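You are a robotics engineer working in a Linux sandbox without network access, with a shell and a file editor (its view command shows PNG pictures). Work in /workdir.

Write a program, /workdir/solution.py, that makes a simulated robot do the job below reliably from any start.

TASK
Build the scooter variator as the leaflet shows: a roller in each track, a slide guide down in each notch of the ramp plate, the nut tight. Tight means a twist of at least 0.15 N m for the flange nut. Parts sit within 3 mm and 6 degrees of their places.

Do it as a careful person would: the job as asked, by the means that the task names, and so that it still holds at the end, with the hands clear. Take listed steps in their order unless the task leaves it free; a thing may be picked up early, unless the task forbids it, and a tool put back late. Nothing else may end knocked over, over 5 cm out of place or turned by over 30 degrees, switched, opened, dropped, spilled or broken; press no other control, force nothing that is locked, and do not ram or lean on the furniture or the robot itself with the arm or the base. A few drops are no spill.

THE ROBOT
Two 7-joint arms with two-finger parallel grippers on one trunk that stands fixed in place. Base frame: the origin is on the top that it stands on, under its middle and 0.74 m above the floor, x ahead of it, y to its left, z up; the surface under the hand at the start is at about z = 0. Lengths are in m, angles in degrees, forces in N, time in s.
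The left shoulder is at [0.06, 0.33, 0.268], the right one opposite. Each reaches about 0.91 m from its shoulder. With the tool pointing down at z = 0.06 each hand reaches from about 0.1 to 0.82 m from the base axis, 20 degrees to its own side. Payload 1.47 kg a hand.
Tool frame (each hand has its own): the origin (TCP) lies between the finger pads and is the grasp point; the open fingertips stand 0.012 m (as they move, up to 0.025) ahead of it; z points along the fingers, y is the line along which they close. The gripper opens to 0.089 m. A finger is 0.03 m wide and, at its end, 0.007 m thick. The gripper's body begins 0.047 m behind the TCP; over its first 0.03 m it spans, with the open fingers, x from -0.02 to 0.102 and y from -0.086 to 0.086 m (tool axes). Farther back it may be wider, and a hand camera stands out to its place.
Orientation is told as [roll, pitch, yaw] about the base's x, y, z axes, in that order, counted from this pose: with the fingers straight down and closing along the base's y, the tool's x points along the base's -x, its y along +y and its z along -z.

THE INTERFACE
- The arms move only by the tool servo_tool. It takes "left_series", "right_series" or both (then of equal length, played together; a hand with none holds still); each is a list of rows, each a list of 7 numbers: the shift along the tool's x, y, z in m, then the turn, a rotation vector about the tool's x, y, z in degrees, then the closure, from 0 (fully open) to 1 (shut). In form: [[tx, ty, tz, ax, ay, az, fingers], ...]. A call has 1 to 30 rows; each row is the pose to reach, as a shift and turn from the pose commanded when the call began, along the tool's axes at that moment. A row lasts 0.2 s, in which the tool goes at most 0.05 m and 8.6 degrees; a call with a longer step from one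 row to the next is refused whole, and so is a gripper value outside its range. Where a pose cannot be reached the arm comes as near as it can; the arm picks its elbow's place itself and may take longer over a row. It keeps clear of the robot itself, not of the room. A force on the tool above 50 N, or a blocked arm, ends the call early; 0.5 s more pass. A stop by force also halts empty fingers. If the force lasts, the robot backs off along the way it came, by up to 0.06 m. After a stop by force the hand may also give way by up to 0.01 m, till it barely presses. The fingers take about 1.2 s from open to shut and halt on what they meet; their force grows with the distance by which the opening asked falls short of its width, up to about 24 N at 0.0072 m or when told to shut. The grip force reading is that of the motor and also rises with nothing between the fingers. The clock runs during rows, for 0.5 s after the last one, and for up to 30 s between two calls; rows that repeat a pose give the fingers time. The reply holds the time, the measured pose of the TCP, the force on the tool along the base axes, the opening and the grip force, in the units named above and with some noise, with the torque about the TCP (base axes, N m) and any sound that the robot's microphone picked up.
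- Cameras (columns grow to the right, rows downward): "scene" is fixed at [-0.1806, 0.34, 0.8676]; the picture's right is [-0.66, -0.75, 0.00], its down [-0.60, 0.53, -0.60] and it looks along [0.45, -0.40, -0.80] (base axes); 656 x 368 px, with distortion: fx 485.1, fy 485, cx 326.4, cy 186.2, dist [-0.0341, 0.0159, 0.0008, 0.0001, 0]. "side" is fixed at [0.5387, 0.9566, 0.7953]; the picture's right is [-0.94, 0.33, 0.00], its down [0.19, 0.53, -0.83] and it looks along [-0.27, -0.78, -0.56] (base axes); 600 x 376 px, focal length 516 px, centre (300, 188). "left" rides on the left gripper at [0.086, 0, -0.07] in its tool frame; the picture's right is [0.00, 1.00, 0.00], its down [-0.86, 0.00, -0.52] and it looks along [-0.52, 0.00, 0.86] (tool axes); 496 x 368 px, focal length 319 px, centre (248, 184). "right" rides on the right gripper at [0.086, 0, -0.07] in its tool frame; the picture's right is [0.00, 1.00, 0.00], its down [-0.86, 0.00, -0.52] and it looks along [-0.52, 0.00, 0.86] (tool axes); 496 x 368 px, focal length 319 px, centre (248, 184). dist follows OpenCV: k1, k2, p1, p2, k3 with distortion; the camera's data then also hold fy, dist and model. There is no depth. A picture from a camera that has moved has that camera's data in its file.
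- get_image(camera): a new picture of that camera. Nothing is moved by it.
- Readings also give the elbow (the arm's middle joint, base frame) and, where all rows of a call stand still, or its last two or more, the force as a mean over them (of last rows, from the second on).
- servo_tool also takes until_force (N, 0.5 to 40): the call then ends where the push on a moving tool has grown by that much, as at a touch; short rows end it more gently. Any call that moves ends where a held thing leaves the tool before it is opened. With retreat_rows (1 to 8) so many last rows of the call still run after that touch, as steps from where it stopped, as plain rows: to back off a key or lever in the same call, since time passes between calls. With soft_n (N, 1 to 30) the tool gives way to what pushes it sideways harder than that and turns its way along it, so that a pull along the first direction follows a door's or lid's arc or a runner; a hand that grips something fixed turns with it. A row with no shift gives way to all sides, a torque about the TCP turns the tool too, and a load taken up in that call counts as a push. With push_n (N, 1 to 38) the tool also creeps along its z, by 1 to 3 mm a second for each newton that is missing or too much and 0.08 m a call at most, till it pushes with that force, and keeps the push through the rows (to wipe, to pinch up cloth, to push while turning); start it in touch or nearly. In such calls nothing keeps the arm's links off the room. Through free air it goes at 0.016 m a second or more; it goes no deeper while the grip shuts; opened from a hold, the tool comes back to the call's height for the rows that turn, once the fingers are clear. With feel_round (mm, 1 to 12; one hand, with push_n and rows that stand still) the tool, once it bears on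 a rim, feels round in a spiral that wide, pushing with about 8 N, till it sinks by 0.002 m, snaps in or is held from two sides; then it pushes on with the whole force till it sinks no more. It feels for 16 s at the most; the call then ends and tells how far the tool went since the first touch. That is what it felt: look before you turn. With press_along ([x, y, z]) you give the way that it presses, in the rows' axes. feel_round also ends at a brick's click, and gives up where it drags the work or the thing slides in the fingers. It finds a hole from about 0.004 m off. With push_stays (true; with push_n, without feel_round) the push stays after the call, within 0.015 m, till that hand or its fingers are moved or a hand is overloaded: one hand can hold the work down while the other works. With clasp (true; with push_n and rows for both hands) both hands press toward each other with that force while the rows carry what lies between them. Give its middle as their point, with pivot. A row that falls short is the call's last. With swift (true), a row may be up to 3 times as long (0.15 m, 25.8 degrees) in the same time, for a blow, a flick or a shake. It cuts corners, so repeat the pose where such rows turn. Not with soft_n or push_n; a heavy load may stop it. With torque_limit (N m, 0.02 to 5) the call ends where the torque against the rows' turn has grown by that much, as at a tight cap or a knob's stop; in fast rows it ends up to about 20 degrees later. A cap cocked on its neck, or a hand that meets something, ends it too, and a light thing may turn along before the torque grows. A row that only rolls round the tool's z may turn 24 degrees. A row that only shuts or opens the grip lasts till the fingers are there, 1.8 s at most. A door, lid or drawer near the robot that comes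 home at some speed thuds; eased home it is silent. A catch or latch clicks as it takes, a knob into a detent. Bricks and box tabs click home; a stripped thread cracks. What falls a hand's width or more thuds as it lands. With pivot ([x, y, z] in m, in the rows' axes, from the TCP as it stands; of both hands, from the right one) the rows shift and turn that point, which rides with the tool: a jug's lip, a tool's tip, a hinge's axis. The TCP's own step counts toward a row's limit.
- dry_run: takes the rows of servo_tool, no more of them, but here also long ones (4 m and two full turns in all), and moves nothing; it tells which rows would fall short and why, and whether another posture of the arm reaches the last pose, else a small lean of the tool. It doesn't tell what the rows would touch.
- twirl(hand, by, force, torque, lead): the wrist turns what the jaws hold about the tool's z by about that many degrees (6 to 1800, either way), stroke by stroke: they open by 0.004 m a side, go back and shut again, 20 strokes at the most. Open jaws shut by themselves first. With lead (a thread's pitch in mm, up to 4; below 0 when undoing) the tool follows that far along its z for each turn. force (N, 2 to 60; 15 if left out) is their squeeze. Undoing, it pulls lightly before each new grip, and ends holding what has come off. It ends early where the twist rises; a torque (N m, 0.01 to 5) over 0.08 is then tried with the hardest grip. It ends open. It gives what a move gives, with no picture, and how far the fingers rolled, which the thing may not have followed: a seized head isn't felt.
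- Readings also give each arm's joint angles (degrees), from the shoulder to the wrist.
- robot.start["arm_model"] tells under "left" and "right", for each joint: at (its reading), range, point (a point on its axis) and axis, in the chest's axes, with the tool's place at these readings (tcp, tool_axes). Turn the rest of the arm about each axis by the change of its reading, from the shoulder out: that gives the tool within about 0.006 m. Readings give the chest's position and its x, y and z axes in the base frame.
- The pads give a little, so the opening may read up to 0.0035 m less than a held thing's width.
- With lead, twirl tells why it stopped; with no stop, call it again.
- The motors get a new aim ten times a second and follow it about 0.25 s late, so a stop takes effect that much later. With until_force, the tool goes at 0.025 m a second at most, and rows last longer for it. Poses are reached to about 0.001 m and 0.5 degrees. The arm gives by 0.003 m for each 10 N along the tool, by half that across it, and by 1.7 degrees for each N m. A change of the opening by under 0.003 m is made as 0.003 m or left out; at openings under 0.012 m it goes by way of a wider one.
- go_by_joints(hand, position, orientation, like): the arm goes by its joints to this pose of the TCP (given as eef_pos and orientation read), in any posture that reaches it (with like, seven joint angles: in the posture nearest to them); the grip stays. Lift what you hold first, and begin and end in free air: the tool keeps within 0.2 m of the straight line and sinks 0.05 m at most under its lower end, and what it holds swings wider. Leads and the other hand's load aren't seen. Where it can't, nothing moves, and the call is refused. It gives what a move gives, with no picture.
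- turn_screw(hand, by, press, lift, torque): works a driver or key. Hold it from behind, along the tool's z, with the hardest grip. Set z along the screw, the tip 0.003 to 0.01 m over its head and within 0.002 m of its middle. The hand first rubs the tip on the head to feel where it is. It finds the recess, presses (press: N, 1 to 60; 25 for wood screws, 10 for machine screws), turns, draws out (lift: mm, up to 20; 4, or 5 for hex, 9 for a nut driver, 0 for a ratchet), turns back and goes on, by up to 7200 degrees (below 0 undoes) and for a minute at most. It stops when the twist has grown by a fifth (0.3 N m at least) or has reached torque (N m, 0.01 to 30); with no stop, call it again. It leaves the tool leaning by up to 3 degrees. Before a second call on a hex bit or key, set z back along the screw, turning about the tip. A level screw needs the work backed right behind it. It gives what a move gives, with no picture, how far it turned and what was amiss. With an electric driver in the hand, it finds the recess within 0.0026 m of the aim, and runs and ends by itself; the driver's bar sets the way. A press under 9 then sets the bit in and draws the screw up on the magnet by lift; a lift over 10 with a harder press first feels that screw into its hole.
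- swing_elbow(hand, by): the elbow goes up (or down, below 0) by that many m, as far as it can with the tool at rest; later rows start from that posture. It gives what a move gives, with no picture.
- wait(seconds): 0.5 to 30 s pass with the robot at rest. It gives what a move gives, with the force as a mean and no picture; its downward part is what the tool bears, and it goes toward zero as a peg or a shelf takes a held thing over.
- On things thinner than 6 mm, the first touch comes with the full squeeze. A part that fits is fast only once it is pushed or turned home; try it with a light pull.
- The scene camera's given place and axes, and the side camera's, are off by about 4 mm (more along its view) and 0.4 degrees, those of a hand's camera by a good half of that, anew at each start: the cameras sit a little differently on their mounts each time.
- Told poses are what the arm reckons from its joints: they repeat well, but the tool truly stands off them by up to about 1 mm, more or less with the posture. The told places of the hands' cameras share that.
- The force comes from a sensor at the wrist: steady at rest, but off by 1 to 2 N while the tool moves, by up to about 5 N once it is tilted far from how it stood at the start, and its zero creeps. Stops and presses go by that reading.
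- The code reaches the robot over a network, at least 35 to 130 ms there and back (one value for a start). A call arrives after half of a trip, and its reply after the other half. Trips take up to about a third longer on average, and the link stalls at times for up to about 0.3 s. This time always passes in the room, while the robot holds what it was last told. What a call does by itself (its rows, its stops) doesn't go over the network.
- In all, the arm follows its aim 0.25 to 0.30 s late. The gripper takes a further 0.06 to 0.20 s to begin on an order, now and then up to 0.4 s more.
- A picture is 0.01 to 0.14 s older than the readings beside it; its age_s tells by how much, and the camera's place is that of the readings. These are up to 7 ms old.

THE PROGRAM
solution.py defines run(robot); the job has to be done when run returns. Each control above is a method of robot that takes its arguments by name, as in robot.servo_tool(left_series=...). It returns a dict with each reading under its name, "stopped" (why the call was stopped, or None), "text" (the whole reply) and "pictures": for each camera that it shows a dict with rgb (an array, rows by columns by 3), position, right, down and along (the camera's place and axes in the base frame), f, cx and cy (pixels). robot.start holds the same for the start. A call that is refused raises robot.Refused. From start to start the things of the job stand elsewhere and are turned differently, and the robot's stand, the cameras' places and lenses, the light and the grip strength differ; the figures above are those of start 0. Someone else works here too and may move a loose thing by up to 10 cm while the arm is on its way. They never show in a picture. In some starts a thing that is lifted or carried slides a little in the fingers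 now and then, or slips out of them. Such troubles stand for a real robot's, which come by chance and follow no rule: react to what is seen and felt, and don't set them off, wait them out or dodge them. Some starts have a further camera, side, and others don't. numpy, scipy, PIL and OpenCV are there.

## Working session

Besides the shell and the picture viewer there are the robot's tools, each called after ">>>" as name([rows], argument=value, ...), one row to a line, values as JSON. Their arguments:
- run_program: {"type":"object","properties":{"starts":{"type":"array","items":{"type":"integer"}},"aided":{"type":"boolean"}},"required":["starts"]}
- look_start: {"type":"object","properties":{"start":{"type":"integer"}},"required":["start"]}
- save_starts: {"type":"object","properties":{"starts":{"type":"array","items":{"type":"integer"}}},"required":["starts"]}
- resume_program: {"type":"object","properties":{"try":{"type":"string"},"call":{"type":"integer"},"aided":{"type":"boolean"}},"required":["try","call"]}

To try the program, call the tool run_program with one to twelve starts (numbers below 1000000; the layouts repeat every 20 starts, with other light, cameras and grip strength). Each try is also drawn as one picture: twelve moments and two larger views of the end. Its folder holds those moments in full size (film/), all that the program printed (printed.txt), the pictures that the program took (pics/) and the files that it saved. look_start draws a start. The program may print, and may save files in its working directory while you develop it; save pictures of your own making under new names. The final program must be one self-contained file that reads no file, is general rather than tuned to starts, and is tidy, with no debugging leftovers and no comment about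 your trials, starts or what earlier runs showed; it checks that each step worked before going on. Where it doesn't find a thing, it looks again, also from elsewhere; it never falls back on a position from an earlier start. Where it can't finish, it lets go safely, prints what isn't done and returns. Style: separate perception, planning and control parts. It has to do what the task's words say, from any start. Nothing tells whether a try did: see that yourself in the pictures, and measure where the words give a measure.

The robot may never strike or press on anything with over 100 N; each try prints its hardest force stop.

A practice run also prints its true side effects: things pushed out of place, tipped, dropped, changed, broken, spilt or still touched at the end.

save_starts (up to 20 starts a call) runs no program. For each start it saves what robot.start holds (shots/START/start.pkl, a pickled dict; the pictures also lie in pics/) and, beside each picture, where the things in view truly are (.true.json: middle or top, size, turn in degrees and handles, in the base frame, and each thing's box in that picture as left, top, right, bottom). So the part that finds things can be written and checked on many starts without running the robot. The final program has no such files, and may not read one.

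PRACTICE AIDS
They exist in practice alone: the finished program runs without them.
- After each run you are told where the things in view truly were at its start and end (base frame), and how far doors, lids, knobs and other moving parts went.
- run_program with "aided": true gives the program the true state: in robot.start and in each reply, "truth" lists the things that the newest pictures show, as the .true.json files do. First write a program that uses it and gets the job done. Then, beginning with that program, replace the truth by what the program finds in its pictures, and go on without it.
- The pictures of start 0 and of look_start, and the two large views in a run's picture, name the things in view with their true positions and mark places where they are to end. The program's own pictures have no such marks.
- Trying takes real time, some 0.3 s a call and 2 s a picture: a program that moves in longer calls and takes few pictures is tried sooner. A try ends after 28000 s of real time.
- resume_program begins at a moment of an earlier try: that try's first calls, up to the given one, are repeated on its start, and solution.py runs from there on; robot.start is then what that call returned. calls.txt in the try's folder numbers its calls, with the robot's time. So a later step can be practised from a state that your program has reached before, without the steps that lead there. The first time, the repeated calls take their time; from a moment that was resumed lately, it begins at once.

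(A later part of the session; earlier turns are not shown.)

```bash
cd /workdir && cat dev/src/6_plan*
```

```text
# ======================================================================================
# Planning
# ======================================================================================

class Chain:
    """Kinematics of one arm, from the model that the robot tells at the start."""

    def __init__(self, start, hand):
        model, chest = start["arm_model"][hand], np.array(start["chest axes"])
        self.at = np.array(model["at"])
        self.low, self.high = np.array(model["range"]).T
        self.points = np.array(model["point"] + [model["tcp"]]) @ chest + start["chest position"]
        axes = np.array(model["axis"]) @ chest
        self.axes = axes / np.linalg.norm(axes, axis=1, keepdims=True)
        self.tool = Rotation.from_matrix((np.array(model["tool_axes"]) @ chest).T).as_matrix()
        self.shoulder = self.points[0]

    def forward(self, joints):
        """For rows of joint angles: the seven joints' points and the TCP, the joints' axes, the tool's axes."""
        joints = np.atleast_2d(joints)
        R = np.tile(np.eye(3), (len(joints), 1, 1))
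        points, axes = [np.tile(self.shoulder, (len(joints), 1))], []
        for j in range(7):
            axes.append(R @ self.axes[j])
            R = R @ Rotation.from_rotvec(np.outer(joints[:, j] - self.at[j], self.axes[j]), degrees=True).as_matrix()
            points.append(points[-1] + R @ (self.points[j + 1] - self.points[j]))
        return np.stack(points, 1), np.stack(axes, 1), R @ self.tool

    def pose(self, joints):
        points, _, R = self.forward(joints)
        return Pose(points[0, 7], R[0])

    def solve(self, pose, wrist=0.0):
        """Elbow-up joint angles for a tool pose with joint 5 at the angle wrist, or None."""
        bearing = azimuth(pose.p - self.shoulder) * np.sign(self.axes[0, 2])
        joints = np.array([bearing, -10, 0, 140, wrist, -30 if wrist else 50, 0])
        free = [0, 1, 2, 3, 5, 6] if pose.R[2, 2] < -0.99 else list(range(7))
        for count in range(40):
            points, axes, R = (a[0] for a in self.forward(joints))
            error = np.r_[pose.p - points[7], 0.2 * Rotation.from_matrix(pose.R @ R.T).as_rotvec()]
            if np.abs(error).max() < 1e-4:
                return joints if self.allows(joints) else None
            if count == 0:
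                joints[6] = np.degrees(error[3:] @ axes[6] / 0.2)
                continue
            slopes = np.c_[np.cross(axes, points[7] - points[:7]), 0.2 * axes][free]
            step = np.degrees(np.linalg.solve(slopes @ slopes.T + 1e-4 * np.eye(len(free)), slopes @ error))
            joints[free] += step / max(1, np.abs(step).max() / 15)
            joints[6] = wrap(joints[6])
        return None

    def allows(self, joints):
        return bool(np.all((joints > self.low + 3) & (joints < self.high - 3)))

    def balls(self, joints):
        """Centres (rows, n, 3) and radii of balls that cover the links."""
        points, axes, R = self.forward(joints)
        shoulder, elbow, wrist, tcp = points[:, 0], points[:, 3], points[:, 4], points[:, 7]
        centres = [shoulder + (elbow - shoulder) * t for t in (0.0, 0.35, 0.7)] + [elbow]
        centres += [elbow + (wrist - elbow) * t for t in (0.3, 0.6, 1.0)]
        centres += [tcp - R[:, :, 2] * z for z in (0.25, 0.18)]
        return np.stack(centres, 1), np.array([0.12, 0.09, 0.09, 0.11, 0.09, 0.09, 0.10, 0.055, 0.05])


def hand_balls(width):
    """Balls (x, y, z, radius in the tool frame) that cover the hand at this opening, with a margin."""
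    tip, y = finger_reach(width), width / 2
    half = [(x, y + 0.0035, tip - z, 0.005) for x in np.linspace(-0.0125, 0.0125, 5) for z in (0.005, 0.013, 0.024)]
    half += [(x, y + 0.008, tip - z, 0.007) for x in (-0.003, 0.003) for z in (0.015, 0.026)]
    half += [(0, y + 0.016, tip - 0.054, 0.024), (0, y + 0.034, tip - 0.078, 0.03), (0, 0.03, -0.105, 0.045)]
    half = np.array(half)
    rest = [(0.086, 0, -0.078, 0.034), (0.055, 0, -0.10, 0.025), (-0.04, 0, -0.135, 0.045), (0, 0, -0.15, 0.05)]
    return np.vstack([half, half * [1, -1, 1, 1], rest])


TABLE = bounded([0, 0, 1, 0])


class Planner:
    """Finds postures and joint routes for one arm that keep clear of the room and of the other arm."""

    WRISTS = (0.0, 165.0, -165.0)  # the turned-over wrist reaches close to the arm's own foot

    def __init__(self, chain, obstacles, other_arm):
        self.chain, self.obstacles, self.other_arm = chain, obstacles, other_arm
        self.side = np.sign(chain.shoulder[1])
        self.own_column = post(chain.shoulder, 0.058, 0.33)

    def clearance(self, joints, balls):
        """Least distance to anything, over rows of joint angles, with these balls round the hand."""
        points, _, R = self.chain.forward(joints)
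        links, link_radii = self.chain.balls(joints)
        hand = points[:, 7:] + balls[:, :3] @ R.transpose(0, 2, 1)
        obstacles, (others, other_radii) = self.obstacles() + [TABLE], self.other_arm()
        centres, radii = np.concatenate([links, hand], 1), np.r_[link_radii, balls[:, 3]]
        between = np.linalg.norm(centres[:, :, None] - others, axis=-1) - radii[:, None] - other_radii
        return min(gap(obstacles, links[:, 1:], link_radii[1:]), gap(obstacles + [self.own_column], hand, balls[:, 3]),
                   float(between.min()))

    def posture(self, poses, balls):
        """(clearance, joint angles at each pose) in the best of the wrist postures that reach them all."""
        best = (-np.inf, None)
        for wrist in self.WRISTS:
            joints = [self.chain.solve(poses[0], wrist)]
            joints += [self.chain.solve(pose, wrist) for pose in poses[1:] if joints[0] is not None]
            if all(q is not None for q in joints) and np.ptp([q[6] for q in joints]) < 90:
                joints = np.array(joints)
                between = np.vstack([np.linspace(a, b, 5) for a, b in zip(joints, np.vstack([joints[1:], joints[-1:]]))])
                best = max(best, (self.clearance(between, balls), joints), key=first)
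                if wrist == 0:
                    break
        return best

    def route(self, start, goal, balls):
        """Joint angles to go through from start to goal, by the first way that is clear."""
        wanted = min(0.01, self.clearance(start, balls), self.clearance(goal, balls)) - 0.002
        best = (-np.inf, None)
        for stops in self._ways(start, goal):
            path = [start] + stops + [goal]
            samples = np.vstack([np.linspace(a, b, 2 + int(np.max(np.abs(b - a) / [2, 2, 4, 2, 6, 4, 8])))
                                 for a, b in zip(path, path[1:])])
            clear = self.clearance(samples, balls)
            if clear >= wanted:
                return path[1:]
            best = max(best, (clear, path[1:]), key=first)
        return best[1] if best[0] > min(wanted, 0) - 0.005 else None

    def _ways(self, start, goal):
        yield []
        ends = [(q, min(self.WRISTS, key=lambda wrist: abs(wrist - q[4]))) for q in (start, goal)]
        poses = [self.chain.pose(q) for q in (start, goal)]
        hubs = [[pose.p + UP * rise for pose in poses] for rise in (0.04, 0.1)]
        for z, radius, angle in itertools.product((0.17, 0.28), (0.29, 0.35), (45, 20, 65, 0)):
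            hub = self.chain.shoulder * [1, 1, 0] + radius * heading(-self.side * angle) + UP * z
            hubs.append([hub, hub])
        for points in hubs:
            stops = []
            for point, (end, wrist) in zip(points, ends):
                facing = azimuth(point - self.chain.shoulder) + (0 if wrist else 180)
                stops.append(self.chain.solve(Pose.tool(*point, facing), wrist))
                if stops[-1] is not None:
                    stops[-1][6] = end[6]
            if all(q is not None for q in stops):
                yield stops


CARRY_HEIGHT = 0.087  # of the underside of what is carried: over the shaft's end
FINGER_PLAY = 0.006   # on each side of a part, as the fingers come down


@dataclass
class Grasp:
    arm: "Arm"
    tool: Pose
    joints: np.ndarray  # at the carrying height over it
    width: float
    play: float
    turning: float = 0.0  # by how much the part is then to be turned about the closing line


@dataclass
class Seating:
    index: int          # of the seat
    pose: Pose          # of the part in it
    joints: np.ndarray  # at the carrying height over it


def carry_pose(tool, held, underside=CARRY_HEIGHT):
    """The tool pose straight above or below at which the held part's underside is at that height."""
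    return tool.raised(underside - tool.outward(held.points)[:, 2].min())


def in_hand(tool, part):
    return Part(part.kind, tool.inverse() @ part.pose)


def load_balls(held):
    """Balls in the tool frame that cover a held part."""
    points = held.points[::len(held.points) // 30]
    return np.c_[points, np.full(len(points), 0.003)]


def strain(joints):
    """What speaks against a posture as such: a turned-over wrist, or its last joint near an end."""
    return 2.5 * (abs(joints[4]) > 90) + (abs(joints[6]) > 165)


def effort(arm, joints, clearance=1.0):
    """What speaks against going to a posture: its strain, the way there, little room."""
    return strain(joints) + np.abs(joints - arm.joints).max() / 180 + 400 * max(0.008 - clearance, 0)


def alike(a, b):
    return flat_distance(a.p, b.p) < 0.03 and abs(wrap(a.yaw - b.yaw)) < 25


def handicap(arm, tool, part, hiding):
    """What speaks against a tool pose by a part: a long reach, a hidden part, a setback there."""
    sight = np.linspace(part.pose.p, tool.outward(arm.eye), 30)
    hidden = gap(hiding, sight, 0.004) < 0 < gap(hiding, sight[0], 0)
    return 3 * (flat_distance(arm.chain.shoulder, tool.p) + hidden + sum(alike(tool, pose) for pose in arm.shunned))


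def plan_look(arms, part, hiding, yaws):
    """(arm, tool pose, joint angles) to look at the part from above, if possible from none of these yaws; or None."""
    options, z = [], max(part.points[:, 2].max() + 0.07, 0.115)
    for back, pitch in ((0.0, 0), (0.04, 0), (0.04, -25), (0.09, -25)):
        for arm, yaw in itertools.product(arms, range(0, 360, 30)):
            tool = Pose.tool(*(part.pose.p - back * heading(yaw))[:2], z + back / 2, yaw, pitch)
            clear, joints = arm.planner.posture([tool], hand_balls(0.04))
            if clear > 0.002:
                repeats = sum(abs(wrap(yaw - other)) < 50 for other in yaws)
                cost = effort(arm, joints[0], clear) + handicap(arm, tool, part, hiding) + 2 * repeats + 30 * back
                options.append((cost, arm, tool, joints[0]))
        if options and min(options, key=first)[0] < 4:
            break
    return min(options, key=first)[1:] if options else None


def plan_seat(arm, held, seats):
    """The easiest way to bring the held part to one of the seats, which maps indices to poses; or None."""
    options, kind = [], held.kind
    balls = np.vstack([hand_balls(kind.width), load_balls(held)])
    for (index, seat), yaw in itertools.product(seats.items(), range(0, 360, kind.rests[0][1] or 30)):
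        pose = Pose(seat.p, turn(yaw) @ seat.R)
        clear, joints = arm.planner.posture([carry_pose(pose @ held.pose.inverse(), held)], balls)
        if clear > 0:
            cost = effort(arm, joints[0]) + (kind is NUT) * abs(joints[0][6]) / 30
            options.append((cost, Seating(index, pose, joints[0])))
    return min(options, key=first)[1] if options else None


def as_seated(tool, part):
    """The part in the tool frame, with the axes that it has in its seat."""
    along = part.pose.R[:, 2 if part.kind is ROLLER else 1]
    along, up = (-along if part.kind is ROLLER else along), part.up
    axes = np.array([np.cross(along, up), along, up]).T @ part.kind.rests[0][0]
    return in_hand(tool, Part(part.kind, Pose(part.pose.p, axes)))


def plan_grasp(arms, part, seats, hiding):
    """The easiest grasp from which the part can be put in its seat, or None."""
    kind, options = part.kind, []
    if part.lean > 30:
        return None
    for arm, closing, play in itertools.product(arms, kind.closings, (FINGER_PLAY, FINGER_PLAY / 2)):
        y, z = part.pose.R @ closing, -part.up
        tool = Pose(part.pose.p - z * (kind.grip + finger_reach(kind.width)), np.array([np.cross(y, z), y, z]).T)
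        if play == FINGER_PLAY or len(options) < 2:
            above = carry_pose(tool, in_hand(tool, part))
            clear, joints = arm.planner.posture([above, tool], hand_balls(kind.width + 2 * play))
            if clear > -0.001:
                grasp = Grasp(arm, tool, joints[0], kind.width, play)
                cost = effort(arm, joints[0], clear) + handicap(arm, tool.raised(0.03), part, hiding)
                options.append((cost + 2 * (play < FINGER_PLAY) - 8 * is_over(grasp), grasp))
    least, best = np.inf, None
    for cost, grasp in sorted(options, key=first):
        seating = cost < least and plan_seat(grasp.arm, as_seated(grasp.tool, part), seats[grasp.arm])
        if seating and cost + strain(seating.joints) < least:
            least, best = cost + strain(seating.joints), grasp
    return best


def fingertip_depth(axes, width):
    """How far the lower corner of the fingers reaches below the TCP."""
    return 0.015 * abs(axes[2, 0]) - finger_reach(width) * axes[2, 2]


def over(grasp, part, room):
    """The tool pose straight over the grasp with so much room between the fingertips and the part."""
    return grasp.tool.at_height(part.points[:, 2].max() + room + fingertip_depth(grasp.tool.R, grasp.width))


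def is_over(grasp):
    """Whether the hand stands just over this grasp."""
    aim, tool = grasp.arm.aim, grasp.tool
    return flat_distance(tool.p, aim.p) < 0.008 and abs(wrap(tool.yaw - aim.yaw)) < 12 and aim.p[2] - tool.p[2] < 0.05


def pinch(part, axes, turning, play, obstacles):
    """(merit, tool pose, width) of the best place for pads with these axes on a part that is to be turned."""
    points = (part.points - part.pose.p) @ axes
    low, high = points[:, 1].min(), points[:, 1].max()
    width = high - low
    shifts = np.array(list(itertools.product(np.arange(-0.02, 0.021, 0.002), [(low + high) / 2],
                                             np.arange(-0.016, 0.013, 0.001) - finger_reach(width))))
    hold = 1.0
    for face in (points[points[:, 1] < low + 0.0005], points[points[:, 1] > high - 0.0005]):
        on_pad = face - shifts[:, None]
        inside = np.minimum(0.015 - abs(on_pad[..., 0]), finger_reach(width) - on_pad[..., 2])
        hold = np.minimum(hold, np.clip(inside / 0.004, 0, 1).mean(1))
    after = axes @ turn(turning, "y")
    drop = fingertip_depth(after, width) - shifts @ after[2] + (points @ after[2]).min()
    merit = 10 * np.minimum(hold, 0.4) - 200 * np.maximum(drop, 0) - 30 * abs(shifts[:, 0])
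    balls = hand_balls(width + 2 * play)
    good = np.flatnonzero(hold > 0.12)
    centres = part.pose.p + (shifts[good, None] + balls[:, :3]) @ axes.T
    room = (distances(obstacles, centres) - balls[:, 3]).min(1, initial=1.0)
    good = good[(room > 0) & (centres[..., 2] - balls[:, 3] > 0.0015).all(1)]
    if len(good) == 0 or width + 2 * play > 0.085:
        return -np.inf, None, width
    best = good[merit[good].argmax()]
    return merit[best], Pose(part.pose.p + axes @ shifts[best], axes), width


def plan_turn(arms, part, obstacles):
    """A grasp to turn the part toward the way it's built in, or at least to move it to more room; or None."""
    options = []
    nearby = [o for o in obstacles if gap([o], part.pose.p, 0) < 0.15] + [TABLE]
    for closing in ALL_ROUND[::6 if part.kind is GUIDE else 2] + [UP, -UP]:
        y = part.pose.R @ closing
        if abs(y[2]) > 0.3:
            continue
        ups = [part.pose.R @ up for up in part.kind.ups if abs(up @ closing) < 0.1]
        angles = [np.degrees(np.arctan2(np.cross(up, UP) @ y, up[2])) for up in ups]
        turnings = {round(np.clip(a, -most, most)) for a in angles for most in (90, 78) if abs(a) > 30}
        ways = [(0.12 * abs(turning) - turning / 2, turning) for turning in turnings]
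        ways += [(pitch, 0) for pitch in (0, 20, -20, 40)]
        for (pitch, turning), play in itertools.product(ways, (FINGER_PLAY, FINGER_PLAY / 2)):
            merit, tool, width = pinch(part, Pose.tool(0, 0, 0, azimuth(y) - 90, pitch).R, turning, play, nearby)
            if tool:
                merit += abs(turning) / 12 + 300 * play - 5 * abs(y[2]) - abs(pitch) / 40
                merit -= 3 * sum(alike(tool, pose) for arm in arms for pose in arm.shunned)
                options.append((merit, tool, width, play, turning))
    for _, tool, width, play, turning in sorted(options, key=first, reverse=True):
        for arm in sorted(arms, key=lambda arm: abs(flat_distance(arm.chain.shoulder, tool.p) - 0.4)):
            clear, joints = arm.planner.posture([carry_pose(tool, in_hand(tool, part)), tool], hand_balls(width + 2 * play))
            if clear > -0.001:
                return Grasp(arm, tool, joints[0], width, play, turning)
    return None


def plan_set_down(arm, held, axes, spots):
    """(tool pose, joint angles above it) to lay the held part on one of the spots, with the tool leaning like axes."""
    balls = hand_balls(arm.width + 0.01)
    for spot in spots[:40]:
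        options = []
        for yaw in range(0, 360, 30):
            R = turn(yaw) @ axes
            tool = carry_pose(Pose(spot - R @ held.pose.p, R), held, 0.0005)
            tool = tool.at_height(max(tool.p[2], fingertip_depth(R, arm.width) + 0.001))
            clear, joints = arm.planner.posture([carry_pose(tool, held), tool], balls)
            if clear > -0.0005:
                options.append((effort(arm, joints[0]), tool, joints[0]))
        if options:
            return min(options, key=first)[1:]
    return None
```

```bash
cd /workdir && cat dev/src/7_arm* 
```

```text
# ======================================================================================
# Control
# ======================================================================================

FULL_OPENING = 0.089


class Setback(Exception):
    """A step did not work out, and may be tried again."""


class Arm:
    """One arm with its gripper and its camera."""

    def __init__(self, robot, hand, obstacles):
        self.robot, self.hand, self.reading = robot, hand, robot.start
        self.chain = Chain(robot.start, hand)
        self.planner = Planner(self.chain, obstacles, lambda: self.partner.balls())
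        self.partner, self.mount = None, Pose.level(0, 0, 0)
        self.held = None  # the part between the fingers, with its pose in the tool frame
        self.aim, self.opening = self.pose, FULL_OPENING
        self.errand, self.shunned = self.pose, []  # where it was last sent, and where that led to a setback
        self.eye = self.pose.inward(np.array(robot.start["pictures"][hand]["position"]))

    def read(self, name):
        return np.array(self.reading[f"{self.hand}_{name}"], float)

    @property
    def pose(self):
        return Pose(self.read("eef_pos"), turn(self.read("orientation"), "xyz") @ DOWN)

    @property
    def joints(self):
        return self.read("joint angles")

    @property
    def width(self):
        return float(self.read("gripper_width"))

    def hand_balls(self):
        return np.vstack([hand_balls(self.width), load_balls(self.held)]) if self.held else hand_balls(self.width)

    def check_hold(self):
        if self.width < 0.005:
            raise Setback(f"the {self.held.kind.name} slipped out of the fingers")

    def balls(self):
        (links,), radii = self.chain.balls(self.joints)
        hand = self.hand_balls()
        return np.vstack([links, self.pose.outward(hand[:, :3])]), np.r_[radii, hand[:, 3]]

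    def look(self, blocks=()):
        picture = self.robot.get_image(camera=self.hand)["pictures"][self.hand]
        return View(picture, self.mount, [(finger_shape(self.width), self.pose), *blocks])

    def travel(self, pose, joints=None):
        """Goes through free air to the pose, by the joints, so that the elbow stays up."""
        if joints is None:
            clear, found = self.planner.posture([pose], self.hand_balls())
            if clear < -0.005:
                raise Setback(f"the {self.hand} hand has no room at {pose.p.round(2)}")
            joints = found[0]
        route = self.planner.route(self.joints, joints, self.hand_balls())
        if route is None:
            raise Setback(f"the {self.hand} arm has no free way to {pose.p.round(2)}")
        for stop in route:
            legs = 1 + int(abs(stop[4] - self.joints[4]) // 20) * (abs(stop[4] - self.joints[4]) > 60)
            for between in np.linspace(self.joints, stop, legs + 1)[1:-1]:
                self._go(between)
            self._go(stop, pose if stop is route[-1] else None)

    def _go(self, joints, pose=None, splits=3):
        pose = pose or self.chain.pose(joints)
        try:
            self.reading = self.robot.go_by_joints(
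                hand=self.hand, position=pose.p.tolist(), like=joints.tolist(),
                orientation=Rotation.from_matrix(pose.R @ DOWN).as_euler("xyz", degrees=True).tolist())
        except self.robot.Refused as refusal:
            if not splits:
                raise Setback(f"the {self.hand} arm cannot go on: {refusal}") from None
            self._go((self.joints + joints) / 2, None, splits - 1)
            self._go(joints, pose, splits - 1)
            return
        self.aim = pose
        if self.reading["stopped"]:
            self.aim = self.pose
            raise Setback(self.reading["stopped"])

    def move(self, pose, step=0.03, until_force=None):
        """Goes straight to the pose, by so much a row.  Returns why it didn't get there, or None."""
        shift = self.aim.inward(pose.p)
        twist = Rotation.from_matrix(self.aim.R.T @ pose.R).as_rotvec(degrees=True)
        count = int(np.clip(np.ceil(max(np.linalg.norm(shift) / step, np.linalg.norm(twist) / 8)), 1, 29))
        rows = [[*(shift * i / count).tolist(), *(twist * i / count).tolist(), self._closure()]
                for i in (*range(1, count + 1), count)]
        guard = {"until_force": until_force} if until_force else {}
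        self.reading = self.robot.servo_tool(**{f"{self.hand}_series": rows}, **guard)
        stop = self.reading["stopped"]
        if stop:
            done = np.clip(self.aim.inward(self.pose.p) @ shift / max(shift @ shift, 1e-12), 0, 1)
            pose = self.aim @ Pose(shift * done, Rotation.from_rotvec(twist * done, degrees=True).as_matrix())
        astray = np.linalg.norm(pose.p - self.pose.p) > 0.005
        self.aim = self.pose if astray else pose
        return stop or ("the arm falls short" if astray else None)

    def true_up(self, pose):
        """Makes up for what the hand lags sideways behind this pose."""
        for _ in range(2):
            lag = (pose.p - self.pose.p) * [1, 1, 0]
            if np.linalg.norm(lag) > 0.0003:
                self.move(Pose(self.aim.p + lag, self.aim.R))

    def _closure(self):
        return float(np.clip(1 - self.opening / FULL_OPENING, 0, 1))

    def fingers(self, opening):
        """Sets the opening; 0 grips."""
        if opening != self.opening:
            self.opening = opening
            self.reading = self.robot.servo_tool(**{f"{self.hand}_series": [[0.0] * 6 + [self._closure()]]})

    def twirl(self, by, torque, lead):
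        """Turns what is between the fingers along its thread.  Returns why it stopped early, or None."""
        self.reading = self.robot.twirl(hand=self.hand, by=by, force=15, torque=torque, lead=lead)
        self.aim, self.opening = self.pose, self.width
        return self.reading["stopped"]

    def rise(self, z=0.115):
        if self.aim.p[2] < z - 0.002:
            self.move(self.aim.at_height(z))

    def release(self, wider=0.006):
        self.fingers(min(self.width + wider, FULL_OPENING))
        self.held = None
        self.rise(0.135)

    def park(self):
        side = self.planner.side
        home = Pose.tool(0.33, side * 0.36, 0.32, -110 * side)
        if np.linalg.norm(self.aim.p - home.p) > 0.01:
            self.errand = home
            self.rise()
            self.travel(home)

    def bring(self, pose, joints=None):
        """Takes the other arm out of the way, then this one to the pose."""
        self.errand = pose
        self.partner.park()
        self.rise()
        self.travel(pose, joints)
```

```bash
cd /workdir && cat dev/src/8_job* 
```

```text
@dataclass
class WayIn:
    """How a part goes down into its seat."""
    entry: float   # height of its underside as it starts
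    lowest: float  # height of the fingertips at the end
    force: float   # that ends the way down before
    slack: float   # how far over its seat it may be let go


WAYS_IN = {SLEEVE: WayIn(0.079, 0.046, 5, 0.022), ROLLER: WayIn(0.061, 0.0485, 4, 0.009),
           PLATE: WayIn(0.079, 0.053, 5, 0.0015), GUIDE: WayIn(0.061, 0.0555, 8, 0.004),
           NUT: WayIn(0.079, 0.070, 4, 0.0095)}
FEELING_ABOUT = 0.0012 * np.array([(0, 0), (0, 1), (0, -1), (1, 0), (-1, 0)])  # in the tool's x and y
NUT_TORQUE, NUT_LEAD = 0.3, 1.25
PATIENCE = 8  # setbacks in a row, with no part built in between

# (x, y, z, yaw) of the left hand as it looks over the table; the right hand mirrors them.
LOOKOUTS = ([(0.33, 0.32, 0.32, 90), (0.28, 0.13, 0.32, 0), (0.33, 0.36, 0.32, -110)],
            [(0.30, 0.42, 0.32, 150), (0.28, 0.10, 0.30, 60), (0.33, 0.10, 0.32, -50), (0.36, 0.30, 0.32, -20)])


class Job:
    """The steps of the leaflet."""

    def __init__(self, robot):
        self.arms = [Arm(robot, hand, lambda: self.bench.obstacles()) for hand in ("left", "right")]
        self.arms[0].partner, self.arms[1].partner = self.arms[::-1]
        self.bench = Bench([arm.chain.shoulder for arm in self.arms])
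        self.pulley = {}  # as each arm sees it
        self.stock_known, self.setbacks = False, 0

    def run(self):
        while self.bench.next_kind() and self.setbacks < PATIENCE:
            try:
                if self.stock_known:
                    self.build(self.bench.next_kind())
                    self.setbacks = 0
                    for arm in self.arms:
                        arm.shunned.clear()
                else:
                    self.take_stock()
                    self.stock_known = True
            except Setback as setback:
                print(f"Setback: {setback}.")
                self.stock_known, self.setbacks = False, self.setbacks + 1
                for arm in self.arms:
                    arm.shunned.append(arm.errand)

    def end(self):
        """Lets go, takes the hands clear, and tells what is left to do."""
        for step in (self.empty_hands, *(arm.park for arm in self.arms)):
            try:
                step()
            except Setback as setback:
                print(f"Not clear of the work: {setback}.")
        missing = [f"{len(self.bench.open_seats(kind))} x {kind.name}" for kind in KINDS if self.bench.open_seats(kind)]
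        print(f"Not done: {', '.join(missing)}." if missing else "The variator is built and its nut is tight.")

    # ---- looking about ----

    def take_stock(self):
        """Finds out anew where everything is."""
        self.empty_hands()
        wide = {arm: self.look_over_table(arm) for arm in self.arms}
        if len(self.pulley) < 2:
            self.calibrate(wide)
            self.bench.map_table(sum(wide.values(), []))
            return
        arm, kind = self.arms[self.setbacks % 2], self.bench.next_kind()
        close = self.look_into_pulley(arm, 4)
        for index in range(len(kind.seats) * (kind is not NUT)):
            self.bench.check_seat(close, self.pulley[arm], kind, index)
        if kind is GUIDE and len(self.bench.open_seats(GUIDE)) == len(GUIDE.seats):
            self.bench.check_seat(close, self.pulley[arm], PLATE, 0)
        self.bench.map_table(sum(wide.values(), []))
        self.bench.search_pulley(close, self.pulley[arm], self.bench.next_kind())

    def look_over_table(self, arm):
        """Wide views; after a setback that comes back, from more places."""
        side, views = arm.planner.side, []
        for x, y, z, yaw in sum(LOOKOUTS[:1 + (self.setbacks > 1)], []):
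            arm.bring(Pose.tool(x, side * y, z, side * yaw))
            views.append(arm.look())
        return views

    def look_into_pulley(self, arm, count):
        """Close views from so many of the pulley's four sides, beginning with the nearest."""
        centre = self.bench.pulley.p
        facing = azimuth(centre - arm.chain.shoulder) + 180
        turnings, views = [-135, -45, 45, 135], []
        if wrap(arm.aim.yaw - facing) > 0:
            turnings.reverse()
        if count == 2 and abs(wrap(arm.aim.yaw - facing)) < 90:
            turnings = turnings[1:]
        for turning in turnings[:count]:
            arm.bring(Pose.tool(*centre[:2], 0.135, facing + turning))
            views.append(arm.look())
        return views

    def calibrate(self, wide):
        """Finds the pulley in the wide views, then measures it and each camera's seat on its hand from close by."""
        everything = sum(wide.values(), [])
        pulley, score = find_pulley(everything)
        if score < 0.22:
            raise Setback("the pulley isn't in sight")
        self.bench.pulley = pulley
        self.bench.map_walls(everything)
        for arm in self.arms:
            views = self.look_into_pulley(arm, 4)
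            pulley, score, mount = calibrate(views, self.bench.pulley)
            if score < 0.38:
                raise Setback("the pulley doesn't show clearly")
            arm.mount = mount
            self.pulley[arm] = self.bench.pulley = face_ribs(views, pulley)
            for view in wide[arm]:
                view.camera = view.told @ mount

    def seats(self, arm, kind):
        return {i: self.pulley[arm] @ kind.seats[i] for i in self.bench.open_seats(kind)}

    # ---- taking a part ----

    def fetch(self, kind):
        """Gets a part of this kind into a hand, the right way up.  Returns the arm."""
        parts = [part for part in self.bench.loose if part.kind is kind]
        if not parts:
            self.bench.mistaken.clear()
            raise Setback(f"no {kind.name} is in sight")
        part = max(parts, key=lambda part: part.score + self.bench.in_pulley(part.pose.p))
        self.bench.loose.remove(part)
        for _ in range(6):
            part, grasp = self.examine(part)
            if grasp:
                self.take(grasp, part)
                grasp.arm.held = as_seated(grasp.arm.pose, Part(kind, grasp.arm.pose @ grasp.arm.held.pose))
                return grasp.arm
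            grasp = plan_turn(self.arms, part, self.bench.obstacles())
            if grasp is None:
                raise Setback(f"no hand can take the {kind.name}")
            self.hover(grasp, part)
            self.take(grasp, part)
            part = self.set_aside(grasp.arm, grasp.turning)
        raise Setback(f"the {kind.name} won't stand the right way up")

    def examine(self, part):
        """Looks at the part from close by.  Returns it as seen, and a grasp with the hand just over it, or None."""
        kind, views, yaws = part.kind, [], []
        hiding = [post(self.bench.pulley.p, 0.056, 0.06)]
        for _ in range(6):
            grasp = plan_grasp(self.arms, part, {arm: self.seats(arm, kind) for arm in self.arms}, hiding)
            if len(views) > 1 and (grasp is None or is_over(grasp)):
                return part, grasp
            if grasp and views:
                arm = grasp.arm
                self.hover(grasp, part)
            else:
                plan = (plan_look([grasp.arm], part, hiding, [grasp.tool.yaw]) if grasp
                        else plan_look(self.arms, part, hiding, yaws))
                if plan is None:
                    raise Setback(f"no hand gets near the {kind.name}")
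                arm, tool, joints = plan
                arm.bring(tool, joints)
                arm.fingers(kind.width + 2 * FINGER_PLAY)
            views.append(arm.look(self.bench.assembly(self.pulley[arm])))
            yaws.append(arm.aim.yaw)
            floor = self.bench.floor(kind, part.pose.p)
            seen = settle(views[-1], locate(views[:-1][:1] + views[-1:], kind, part.pose.p, floor), floor)
            if seen.score < 0.2:
                self.bench.mistaken.append(part)
                raise Setback(f"the {kind.name} isn't where it was seen")
            part = seen
        raise Setback(f"the {kind.name} doesn't look the same twice")

    def hover(self, grasp, part):
        """Brings the open fingers just over the part."""
        arm = grasp.arm
        arm.bring(carry_pose(grasp.tool, in_hand(grasp.tool, part)), grasp.joints)
        arm.fingers(grasp.width + 2 * grasp.play)
        if arm.move(over(grasp, part, 0.02), until_force=8):
            raise Setback(f"something is in the way over the {part.kind.name}")

    def take(self, grasp, part):
        """From just over the part: grips it and lifts it."""
        arm, tool, kind = grasp.arm, grasp.tool, part.kind
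        arm.fingers(grasp.width + 2 * grasp.play)
        arm.move(over(grasp, part, 0.007))
        if arm.move(tool, until_force=6) and arm.pose.p[2] > tool.p[2] + 0.002:
            raise Setback(f"the fingers met something by the {kind.name}")
        arm.fingers(0)
        if abs(arm.width - grasp.width) > 0.0035:
            arm.fingers(grasp.width + 2 * grasp.play)
            raise Setback(f"the fingers missed the {kind.name}")
        arm.held = in_hand(arm.pose, part)
        arm.held.pose.p[1] = in_hand(tool, part).pose.p[1]
        arm.held = refit_held(arm.look(self.bench.assembly(self.pulley[arm])), arm.held, arm.pose, lifted=False)
        arm.move(carry_pose(arm.aim, arm.held), until_force=15 if self.bench.in_pulley(part.pose.p) else None)
        arm.check_hold()

    def set_aside(self, arm, turning=0.0):
        """Lays what the hand holds on a free spot of the table, turned by so much about the closing line."""
        held = arm.held
        plan = plan_set_down(arm, held, arm.aim.R @ turn(turning, "y"), self.bench.free_spots(arm.aim.p))
        if plan is None:
            raise Setback(f"there is no room to put the {held.kind.name} down")
        tool, joints = plan
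        arm.bring(carry_pose(tool, held), joints)
        arm.move(tool.raised(0.02))
        arm.move(tool, until_force=4)
        arm.check_hold()
        part = Part(held.kind, arm.pose @ held.pose)
        arm.release(0.01)
        return part

    def empty_hands(self):
        for arm in self.arms:
            if arm.held and arm.width > 0.005:
                arm.rise(carry_pose(arm.aim, arm.held).p[2])
                self.set_aside(arm)
            arm.held = None

    # ---- building it in ----

    def build(self, kind):
        """Puts one part of this kind in its place, and makes sure of it."""
        arm = self.fetch(kind)
        seating = plan_seat(arm, arm.held, self.seats(arm, kind))
        if seating is None:
            raise Setback(f"the {kind.name} can't be brought to its place")
        self.lower(arm, seating)
        if kind is NUT:
            self.tighten(arm)
        arm.release()
        self.bench.check_seat(self.look_into_pulley(arm, 2), self.pulley[arm], kind, seating.index)
        if seating.index in self.bench.open_seats(kind):
            raise Setback(f"the {kind.name} doesn't sit in its place")

    def lower(self, arm, seating):
        """Brings the held part over its seat and down into it."""
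        kind, way = arm.held.kind, WAYS_IN[arm.held.kind]
        tool = seating.pose @ arm.held.pose.inverse()
        arm.travel(carry_pose(tool, arm.held, max(CARRY_HEIGHT, way.entry + 0.02)), seating.joints)
        for aside in FEELING_ABOUT:
            arm.move(carry_pose(tool, arm.held, way.entry + 0.008))
            arm.check_hold()
            tool = self.line_up(arm, seating.pose) @ Pose.level(*aside, 0)
            arm.move(carry_pose(tool, arm.held, way.entry), until_force=8)
            arm.true_up(tool)
            stop = arm.move(arm.aim.at_height(way.lowest + finger_reach(kind.width)), 0.002, way.force)
            arm.check_hold()
            if not stop or (arm.pose @ arm.held.pose).p[2] < seating.pose.p[2] + way.slack:
                return
        raise Setback(f"the {kind.name} doesn't go down into its place")

    def line_up(self, arm, seat):
        """The tool pose that puts the held part in the seat, by one picture that shows both."""
        view, kind = arm.look(), arm.held.kind
        held = arm.held = refit_held(view, arm.held, arm.pose, lifted=True)
        view = view.behind([(kind.shape, arm.pose @ held.pose)])
        sideways = 0.001 * np.eye(3)[:2]
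        built = self.bench.assembly(self.pulley[arm])[1:]
        pulley = refine([view.behind(built)], PULLEY, self.pulley[arm], freedoms(sideways, [0.1 * UP]))[0]
        if kind is GUIDE:
            nominal = pulley @ PLATE.seats[0]
            plate = refine([view.behind([(PULLEY, pulley)])], PLATE.shape, nominal, freedoms(sideways, [2 * UP]))[0]
            pulley = Pose.level(*plate.p[:2], 0, pulley.yaw + np.clip(wrap(plate.yaw - nominal.yaw), -1, 1))
        return pulley @ self.pulley[arm].inverse() @ seat @ held.pose.inverse()

    def tighten(self, arm):
        """Runs the nut down the shaft till the twist has risen to its tightening torque."""
        arm.held = None
        for _ in range(5):
            stop = arm.twirl(1080, NUT_TORQUE, NUT_LEAD)
            if stop and "torque asked" in stop:
                return
        arm.release()
        raise Setback("the nut doesn't come tight")


def run(robot):
    job = Job(robot)
    try:
        job.run()
    finally:
        job.end()
```

>>> run_program(starts=[7,10,11,13], aided=true)

```text
start 7: the program ran to its end; ended at 1172 s after 669 calls; force stops 0; side effects: none; picture: runs/020_start7/film.png
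truly, at the start (base frame, m): steel sleeve middle [0.32, -0.102, 0.021], turned 63.0 degrees; roller weight middle [0.198, 0.219, 0.016], turned 27.0 degrees; roller weight middle [0.218, 0.18, 0.016], turned 27.0 degrees; roller weight middle [0.238, 0.141, 0.016], turned 27.0 degrees; roller weight middle [0.249, 0.245, 0.016], turned -153.0 degrees; roller weight middle [0.269, 0.206, 0.016], turned -153.0 degrees; roller weight middle [0.289, 0.167, 0.016], turned -153.0 degrees; ramp plate middle [0.388, -0.255, 0.007], turned -58.0 degrees; slide guide middle [0.347, 0.383, 0.009], turned 15.0 degrees; slide guide middle [0.483, 0.119, 0.009], turned 158.0 degrees; slide guide middle [0.473, -0.044, 0.009], turned -165.0 degrees; flange nut middle [0.135, -0.033, 0.006], turned -34.0 degrees; roller board middle [0.243, 0.193, 0.004], turned -63.0 degrees; leaflet middle [0.619, -0.063, 0.133], turned -93.0 degrees; new brake pad middle [0.395, 0.556, 0.031], turned -90.0 degrees; pad stand middle [0.395, 0.58, 0.01], turned -90.0 degrees
truly, at the end (base frame, m): steel sleeve middle [0.355, -0.01, 0.029], turned 59.0 degrees; roller weight middle [0.354, -0.037, 0.04], turned -90.0 degrees; roller weight middle [0.379, -0.024, 0.04], turned -31.0 degrees; roller weight middle [0.355, 0.018, 0.04], turned -90.0 degrees; roller weight middle [0.331, 0.004, 0.04], turned 150.0 degrees; roller weight middle [0.331, -0.023, 0.04], turned -150.0 degrees; ramp plate middle [0.355, -0.01, 0.057], turned -60.0 degrees; slide guide middle [0.376, -0.046, 0.053], turned -60.0 degrees; slide guide middle [0.376, 0.026, 0.053], turned 61.0 degrees; slide guide middle [0.313, -0.01, 0.053], turned -180.0 degrees; flange nut middle [0.355, -0.01, 0.07], turned -43.0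 degrees; new brake pad middle [0.395, 0.556, 0.031], turned -90.0 degrees; roller board middle [0.243, 0.193, 0.004], turned -63.0 degrees; pad pin middle [0.275, 0.596, 0.016], turned -88.0 degrees; pad stand middle [0.395, 0.58, 0.01], turned -90.0 degrees; new brake pad middle [0.395, 0.604, 0.031], turned 90.0 degrees
Setback: no hand can take the flange nut.
Setback: no hand can take the flange nut.
Setback: no hand can take the flange nut.
Setback: no hand can take the flange nut.
Setback: no hand can take the flange nut.
Setback: no hand can take the flange nut.
The variator is built and its nut is tight.

start 10: the program ran to its end; ended at 665 s after 355 calls; force stops 0; side effects: none; picture: runs/020_start10/film.png
truly, at the start (base frame, m): steel sleeve middle [0.155, -0.057, 0.021], turned 48.0 degrees; roller weight middle [0.288, 0.15, 0.016], turned 30.0 degrees; roller weight middle [0.311, 0.113, 0.016], turned 30.0 degrees; roller weight middle [0.333, 0.075, 0.016], turned 30.0 degrees; roller weight middle [0.338, 0.179, 0.016], turned -150.0 degrees; roller weight middle [0.36, 0.142, 0.016], turned -150.0 degrees; roller weight middle [0.382, 0.104, 0.016], turned -150.0 degrees; ramp plate middle [0.39, -0.336, 0.007], turned -74.0 degrees; slide guide middle [0.497, -0.149, 0.009], turned -68.0 degrees; slide guide middle [0.496, -0.046, 0.009], turned 175.0 degrees; slide guide middle [0.369, 0.002, 0.009], turned -104.0 degrees; flange nut middle [0.286, -0.257, 0.006], turned 16.0 degrees; leaflet middle [0.628, -0.081, 0.133], turned -90.0 degrees; roller board middle [0.335, 0.127, 0.004], turned -60.0 degrees
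truly, at the end (base frame, m): steel sleeve middle [0.355, -0.11, 0.029], turned 6.0 degrees; roller weight middle [0.378, -0.096, 0.04], turned 30.0 degrees; roller weight middle [0.355, -0.137, 0.04], turned 90.0 degrees; roller weight middle [0.331, -0.124, 0.04], turned 30.0 degrees; roller weight middle [0.379, -0.124, 0.04], turned -31.0 degrees; roller weight middle [0.355, -0.082, 0.04], turned -90.0 degrees; roller weight middle [0.332, -0.096, 0.04], turned 150.0 degrees; ramp plate middle [0.355, -0.11, 0.057], turned -60.0 degrees; slide guide middle [0.376, -0.146, 0.053], turned -60.0 degrees; slide guide middle [0.314, -0.11, 0.053], turned 180.0 degrees; slide guide middle [0.376, -0.074, 0.053], turned 60.0 degrees; flange nut middle [0.355, -0.11, 0.07], turned 15.0 degrees; new brake pad middle [0.395, 0.456, 0.031], turned -90.0 degrees; pad pin middle [0.275, 0.496, 0.016], turned -88.0 degrees; new brake pad middle [0.395, 0.504, 0.031], turned 90.0 degrees; pad stand middle [0.395, 0.48, 0.01], turned -90.0 degrees
The variator is built and its nut is tight.

start 11: the program ran to its end; ended at 644 s after 340 calls; force stops 0; side effects: none; picture: runs/020_start11/film.png
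truly, at the start (base frame, m): steel sleeve middle [0.467, -0.15, 0.021], turned -88.0 degrees; roller weight middle [0.312, 0.201, 0.016], turned 18.0 degrees; roller weight middle [0.326, 0.159, 0.016], turned 18.0 degrees; roller weight middle [0.339, 0.117, 0.016], turned 18.0 degrees; roller weight middle [0.367, 0.218, 0.016], turned -162.0 degrees; roller weight middle [0.38, 0.176, 0.016], turned -162.0 degrees; roller weight middle [0.394, 0.134, 0.016], turned -162.0 degrees; ramp plate middle [0.344, -0.287, 0.007], turned 97.0 degrees; slide guide middle [0.485, 0.182, 0.009], turned -129.0 degrees; slide guide middle [0.188, 0.081, 0.009], turned 88.0 degrees; slide guide middle [0.26, 0.253, 0.009], turned 105.0 degrees; flange nut middle [0.222, -0.085, 0.006], turned 138.0 degrees; leaflet middle [0.624, -0.01, 0.133], turned -90.0 degrees; roller board middle [0.353, 0.167, 0.004], turned -72.0 degrees
truly, at the end (base frame, m): steel sleeve middle [0.355, -0.01, 0.029], turned -128.0 degrees; roller weight middle [0.331, 0.004, 0.04], turned -30.0 degrees; roller weight middle [0.379, -0.024, 0.04], turned -30.0 degrees; roller weight middle [0.355, -0.038, 0.04], turned -90.0 degrees; roller weight middle [0.331, -0.024, 0.04], turned 30.0 degrees; roller weight middle [0.355, 0.018, 0.04], turned -90.0 degrees; roller weight middle [0.379, 0.004, 0.04], turned -150.0 degrees; ramp plate middle [0.355, -0.01, 0.057], turned 180.0 degrees; slide guide middle [0.313, -0.01, 0.053], turned -180.0 degrees; slide guide middle [0.376, -0.046, 0.053], turned -60.0 degrees; slide guide middle [0.376, 0.026, 0.053], turned 60.0 degrees; flange nut middle [0.355, -0.01, 0.07], turned 138.0 degrees; roller board middle [0.353, 0.167, 0.004], turned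 -72.0 degrees
Setback: the slide guide isn't where it was seen.
The variator is built and its nut is tight.

start 13: the program ran to its end; ended at 746 s after 431 calls; force stops 0; side effects: none; picture: runs/020_start13/film.png
truly, at the start (base frame, m): steel sleeve middle [0.381, 0.208, 0.021], turned -67.0 degrees; roller weight middle [0.245, 0.334, 0.016], turned -6.0 degrees; roller weight middle [0.241, 0.291, 0.016], turned -6.0 degrees; roller weight middle [0.236, 0.247, 0.016], turned -6.0 degrees; roller weight middle [0.302, 0.329, 0.016], turned 174.0 degrees; roller weight middle [0.298, 0.285, 0.016], turned 174.0 degrees; roller weight middle [0.293, 0.241, 0.016], turned 174.0 degrees; ramp plate middle [0.167, -0.001, 0.007], turned 32.0 degrees; slide guide middle [0.561, 0.368, 0.009], turned 132.0 degrees; slide guide middle [0.198, 0.128, 0.009], turned 21.0 degrees; slide guide middle [0.341, 0.381, 0.009], turned 25.0 degrees; flange nut middle [0.345, -0.176, 0.006], turned 30.0 degrees; leaflet middle [0.569, 0.055, 0.133], turned -87.0 degrees; new brake pad middle [0.345, 0.656, 0.031], turned -90.0 degrees; roller board middle [0.269, 0.288, 0.004], turned -96.0 degrees; pad stand middle [0.345, 0.68, 0.01], turned -90.0 degrees
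truly, at the end (base frame, m): steel sleeve middle [0.305, 0.09, 0.029], turned -90.0 degrees; roller weight middle [0.305, 0.063, 0.04], turned 89.0 degrees; roller weight middle [0.281, 0.077, 0.04], turned -150.0 degrees; roller weight middle [0.329, 0.104, 0.04], turned -150.0 degrees; roller weight middle [0.305, 0.118, 0.04], turned 89.0 degrees; roller weight middle [0.281, 0.104, 0.04], turned 150.0 degrees; roller weight middle [0.329, 0.076, 0.04], turned -31.0 degrees; ramp plate middle [0.305, 0.089, 0.057], turned 60.0 degrees; slide guide middle [0.326, 0.126, 0.053], turned 59.0 degrees; slide guide middle [0.263, 0.09, 0.053], turned -180.0 degrees; slide guide middle [0.325, 0.054, 0.053], turned -60.0 degrees; flange nut middle [0.305, 0.09, 0.07], turned 78.0 degrees; roller board middle [0.269, 0.288, 0.004], turned -96.0 degrees
Setback: the left arm cannot go on: it found no way there; nothing moved.
The variator is built and its nut is tight.
```

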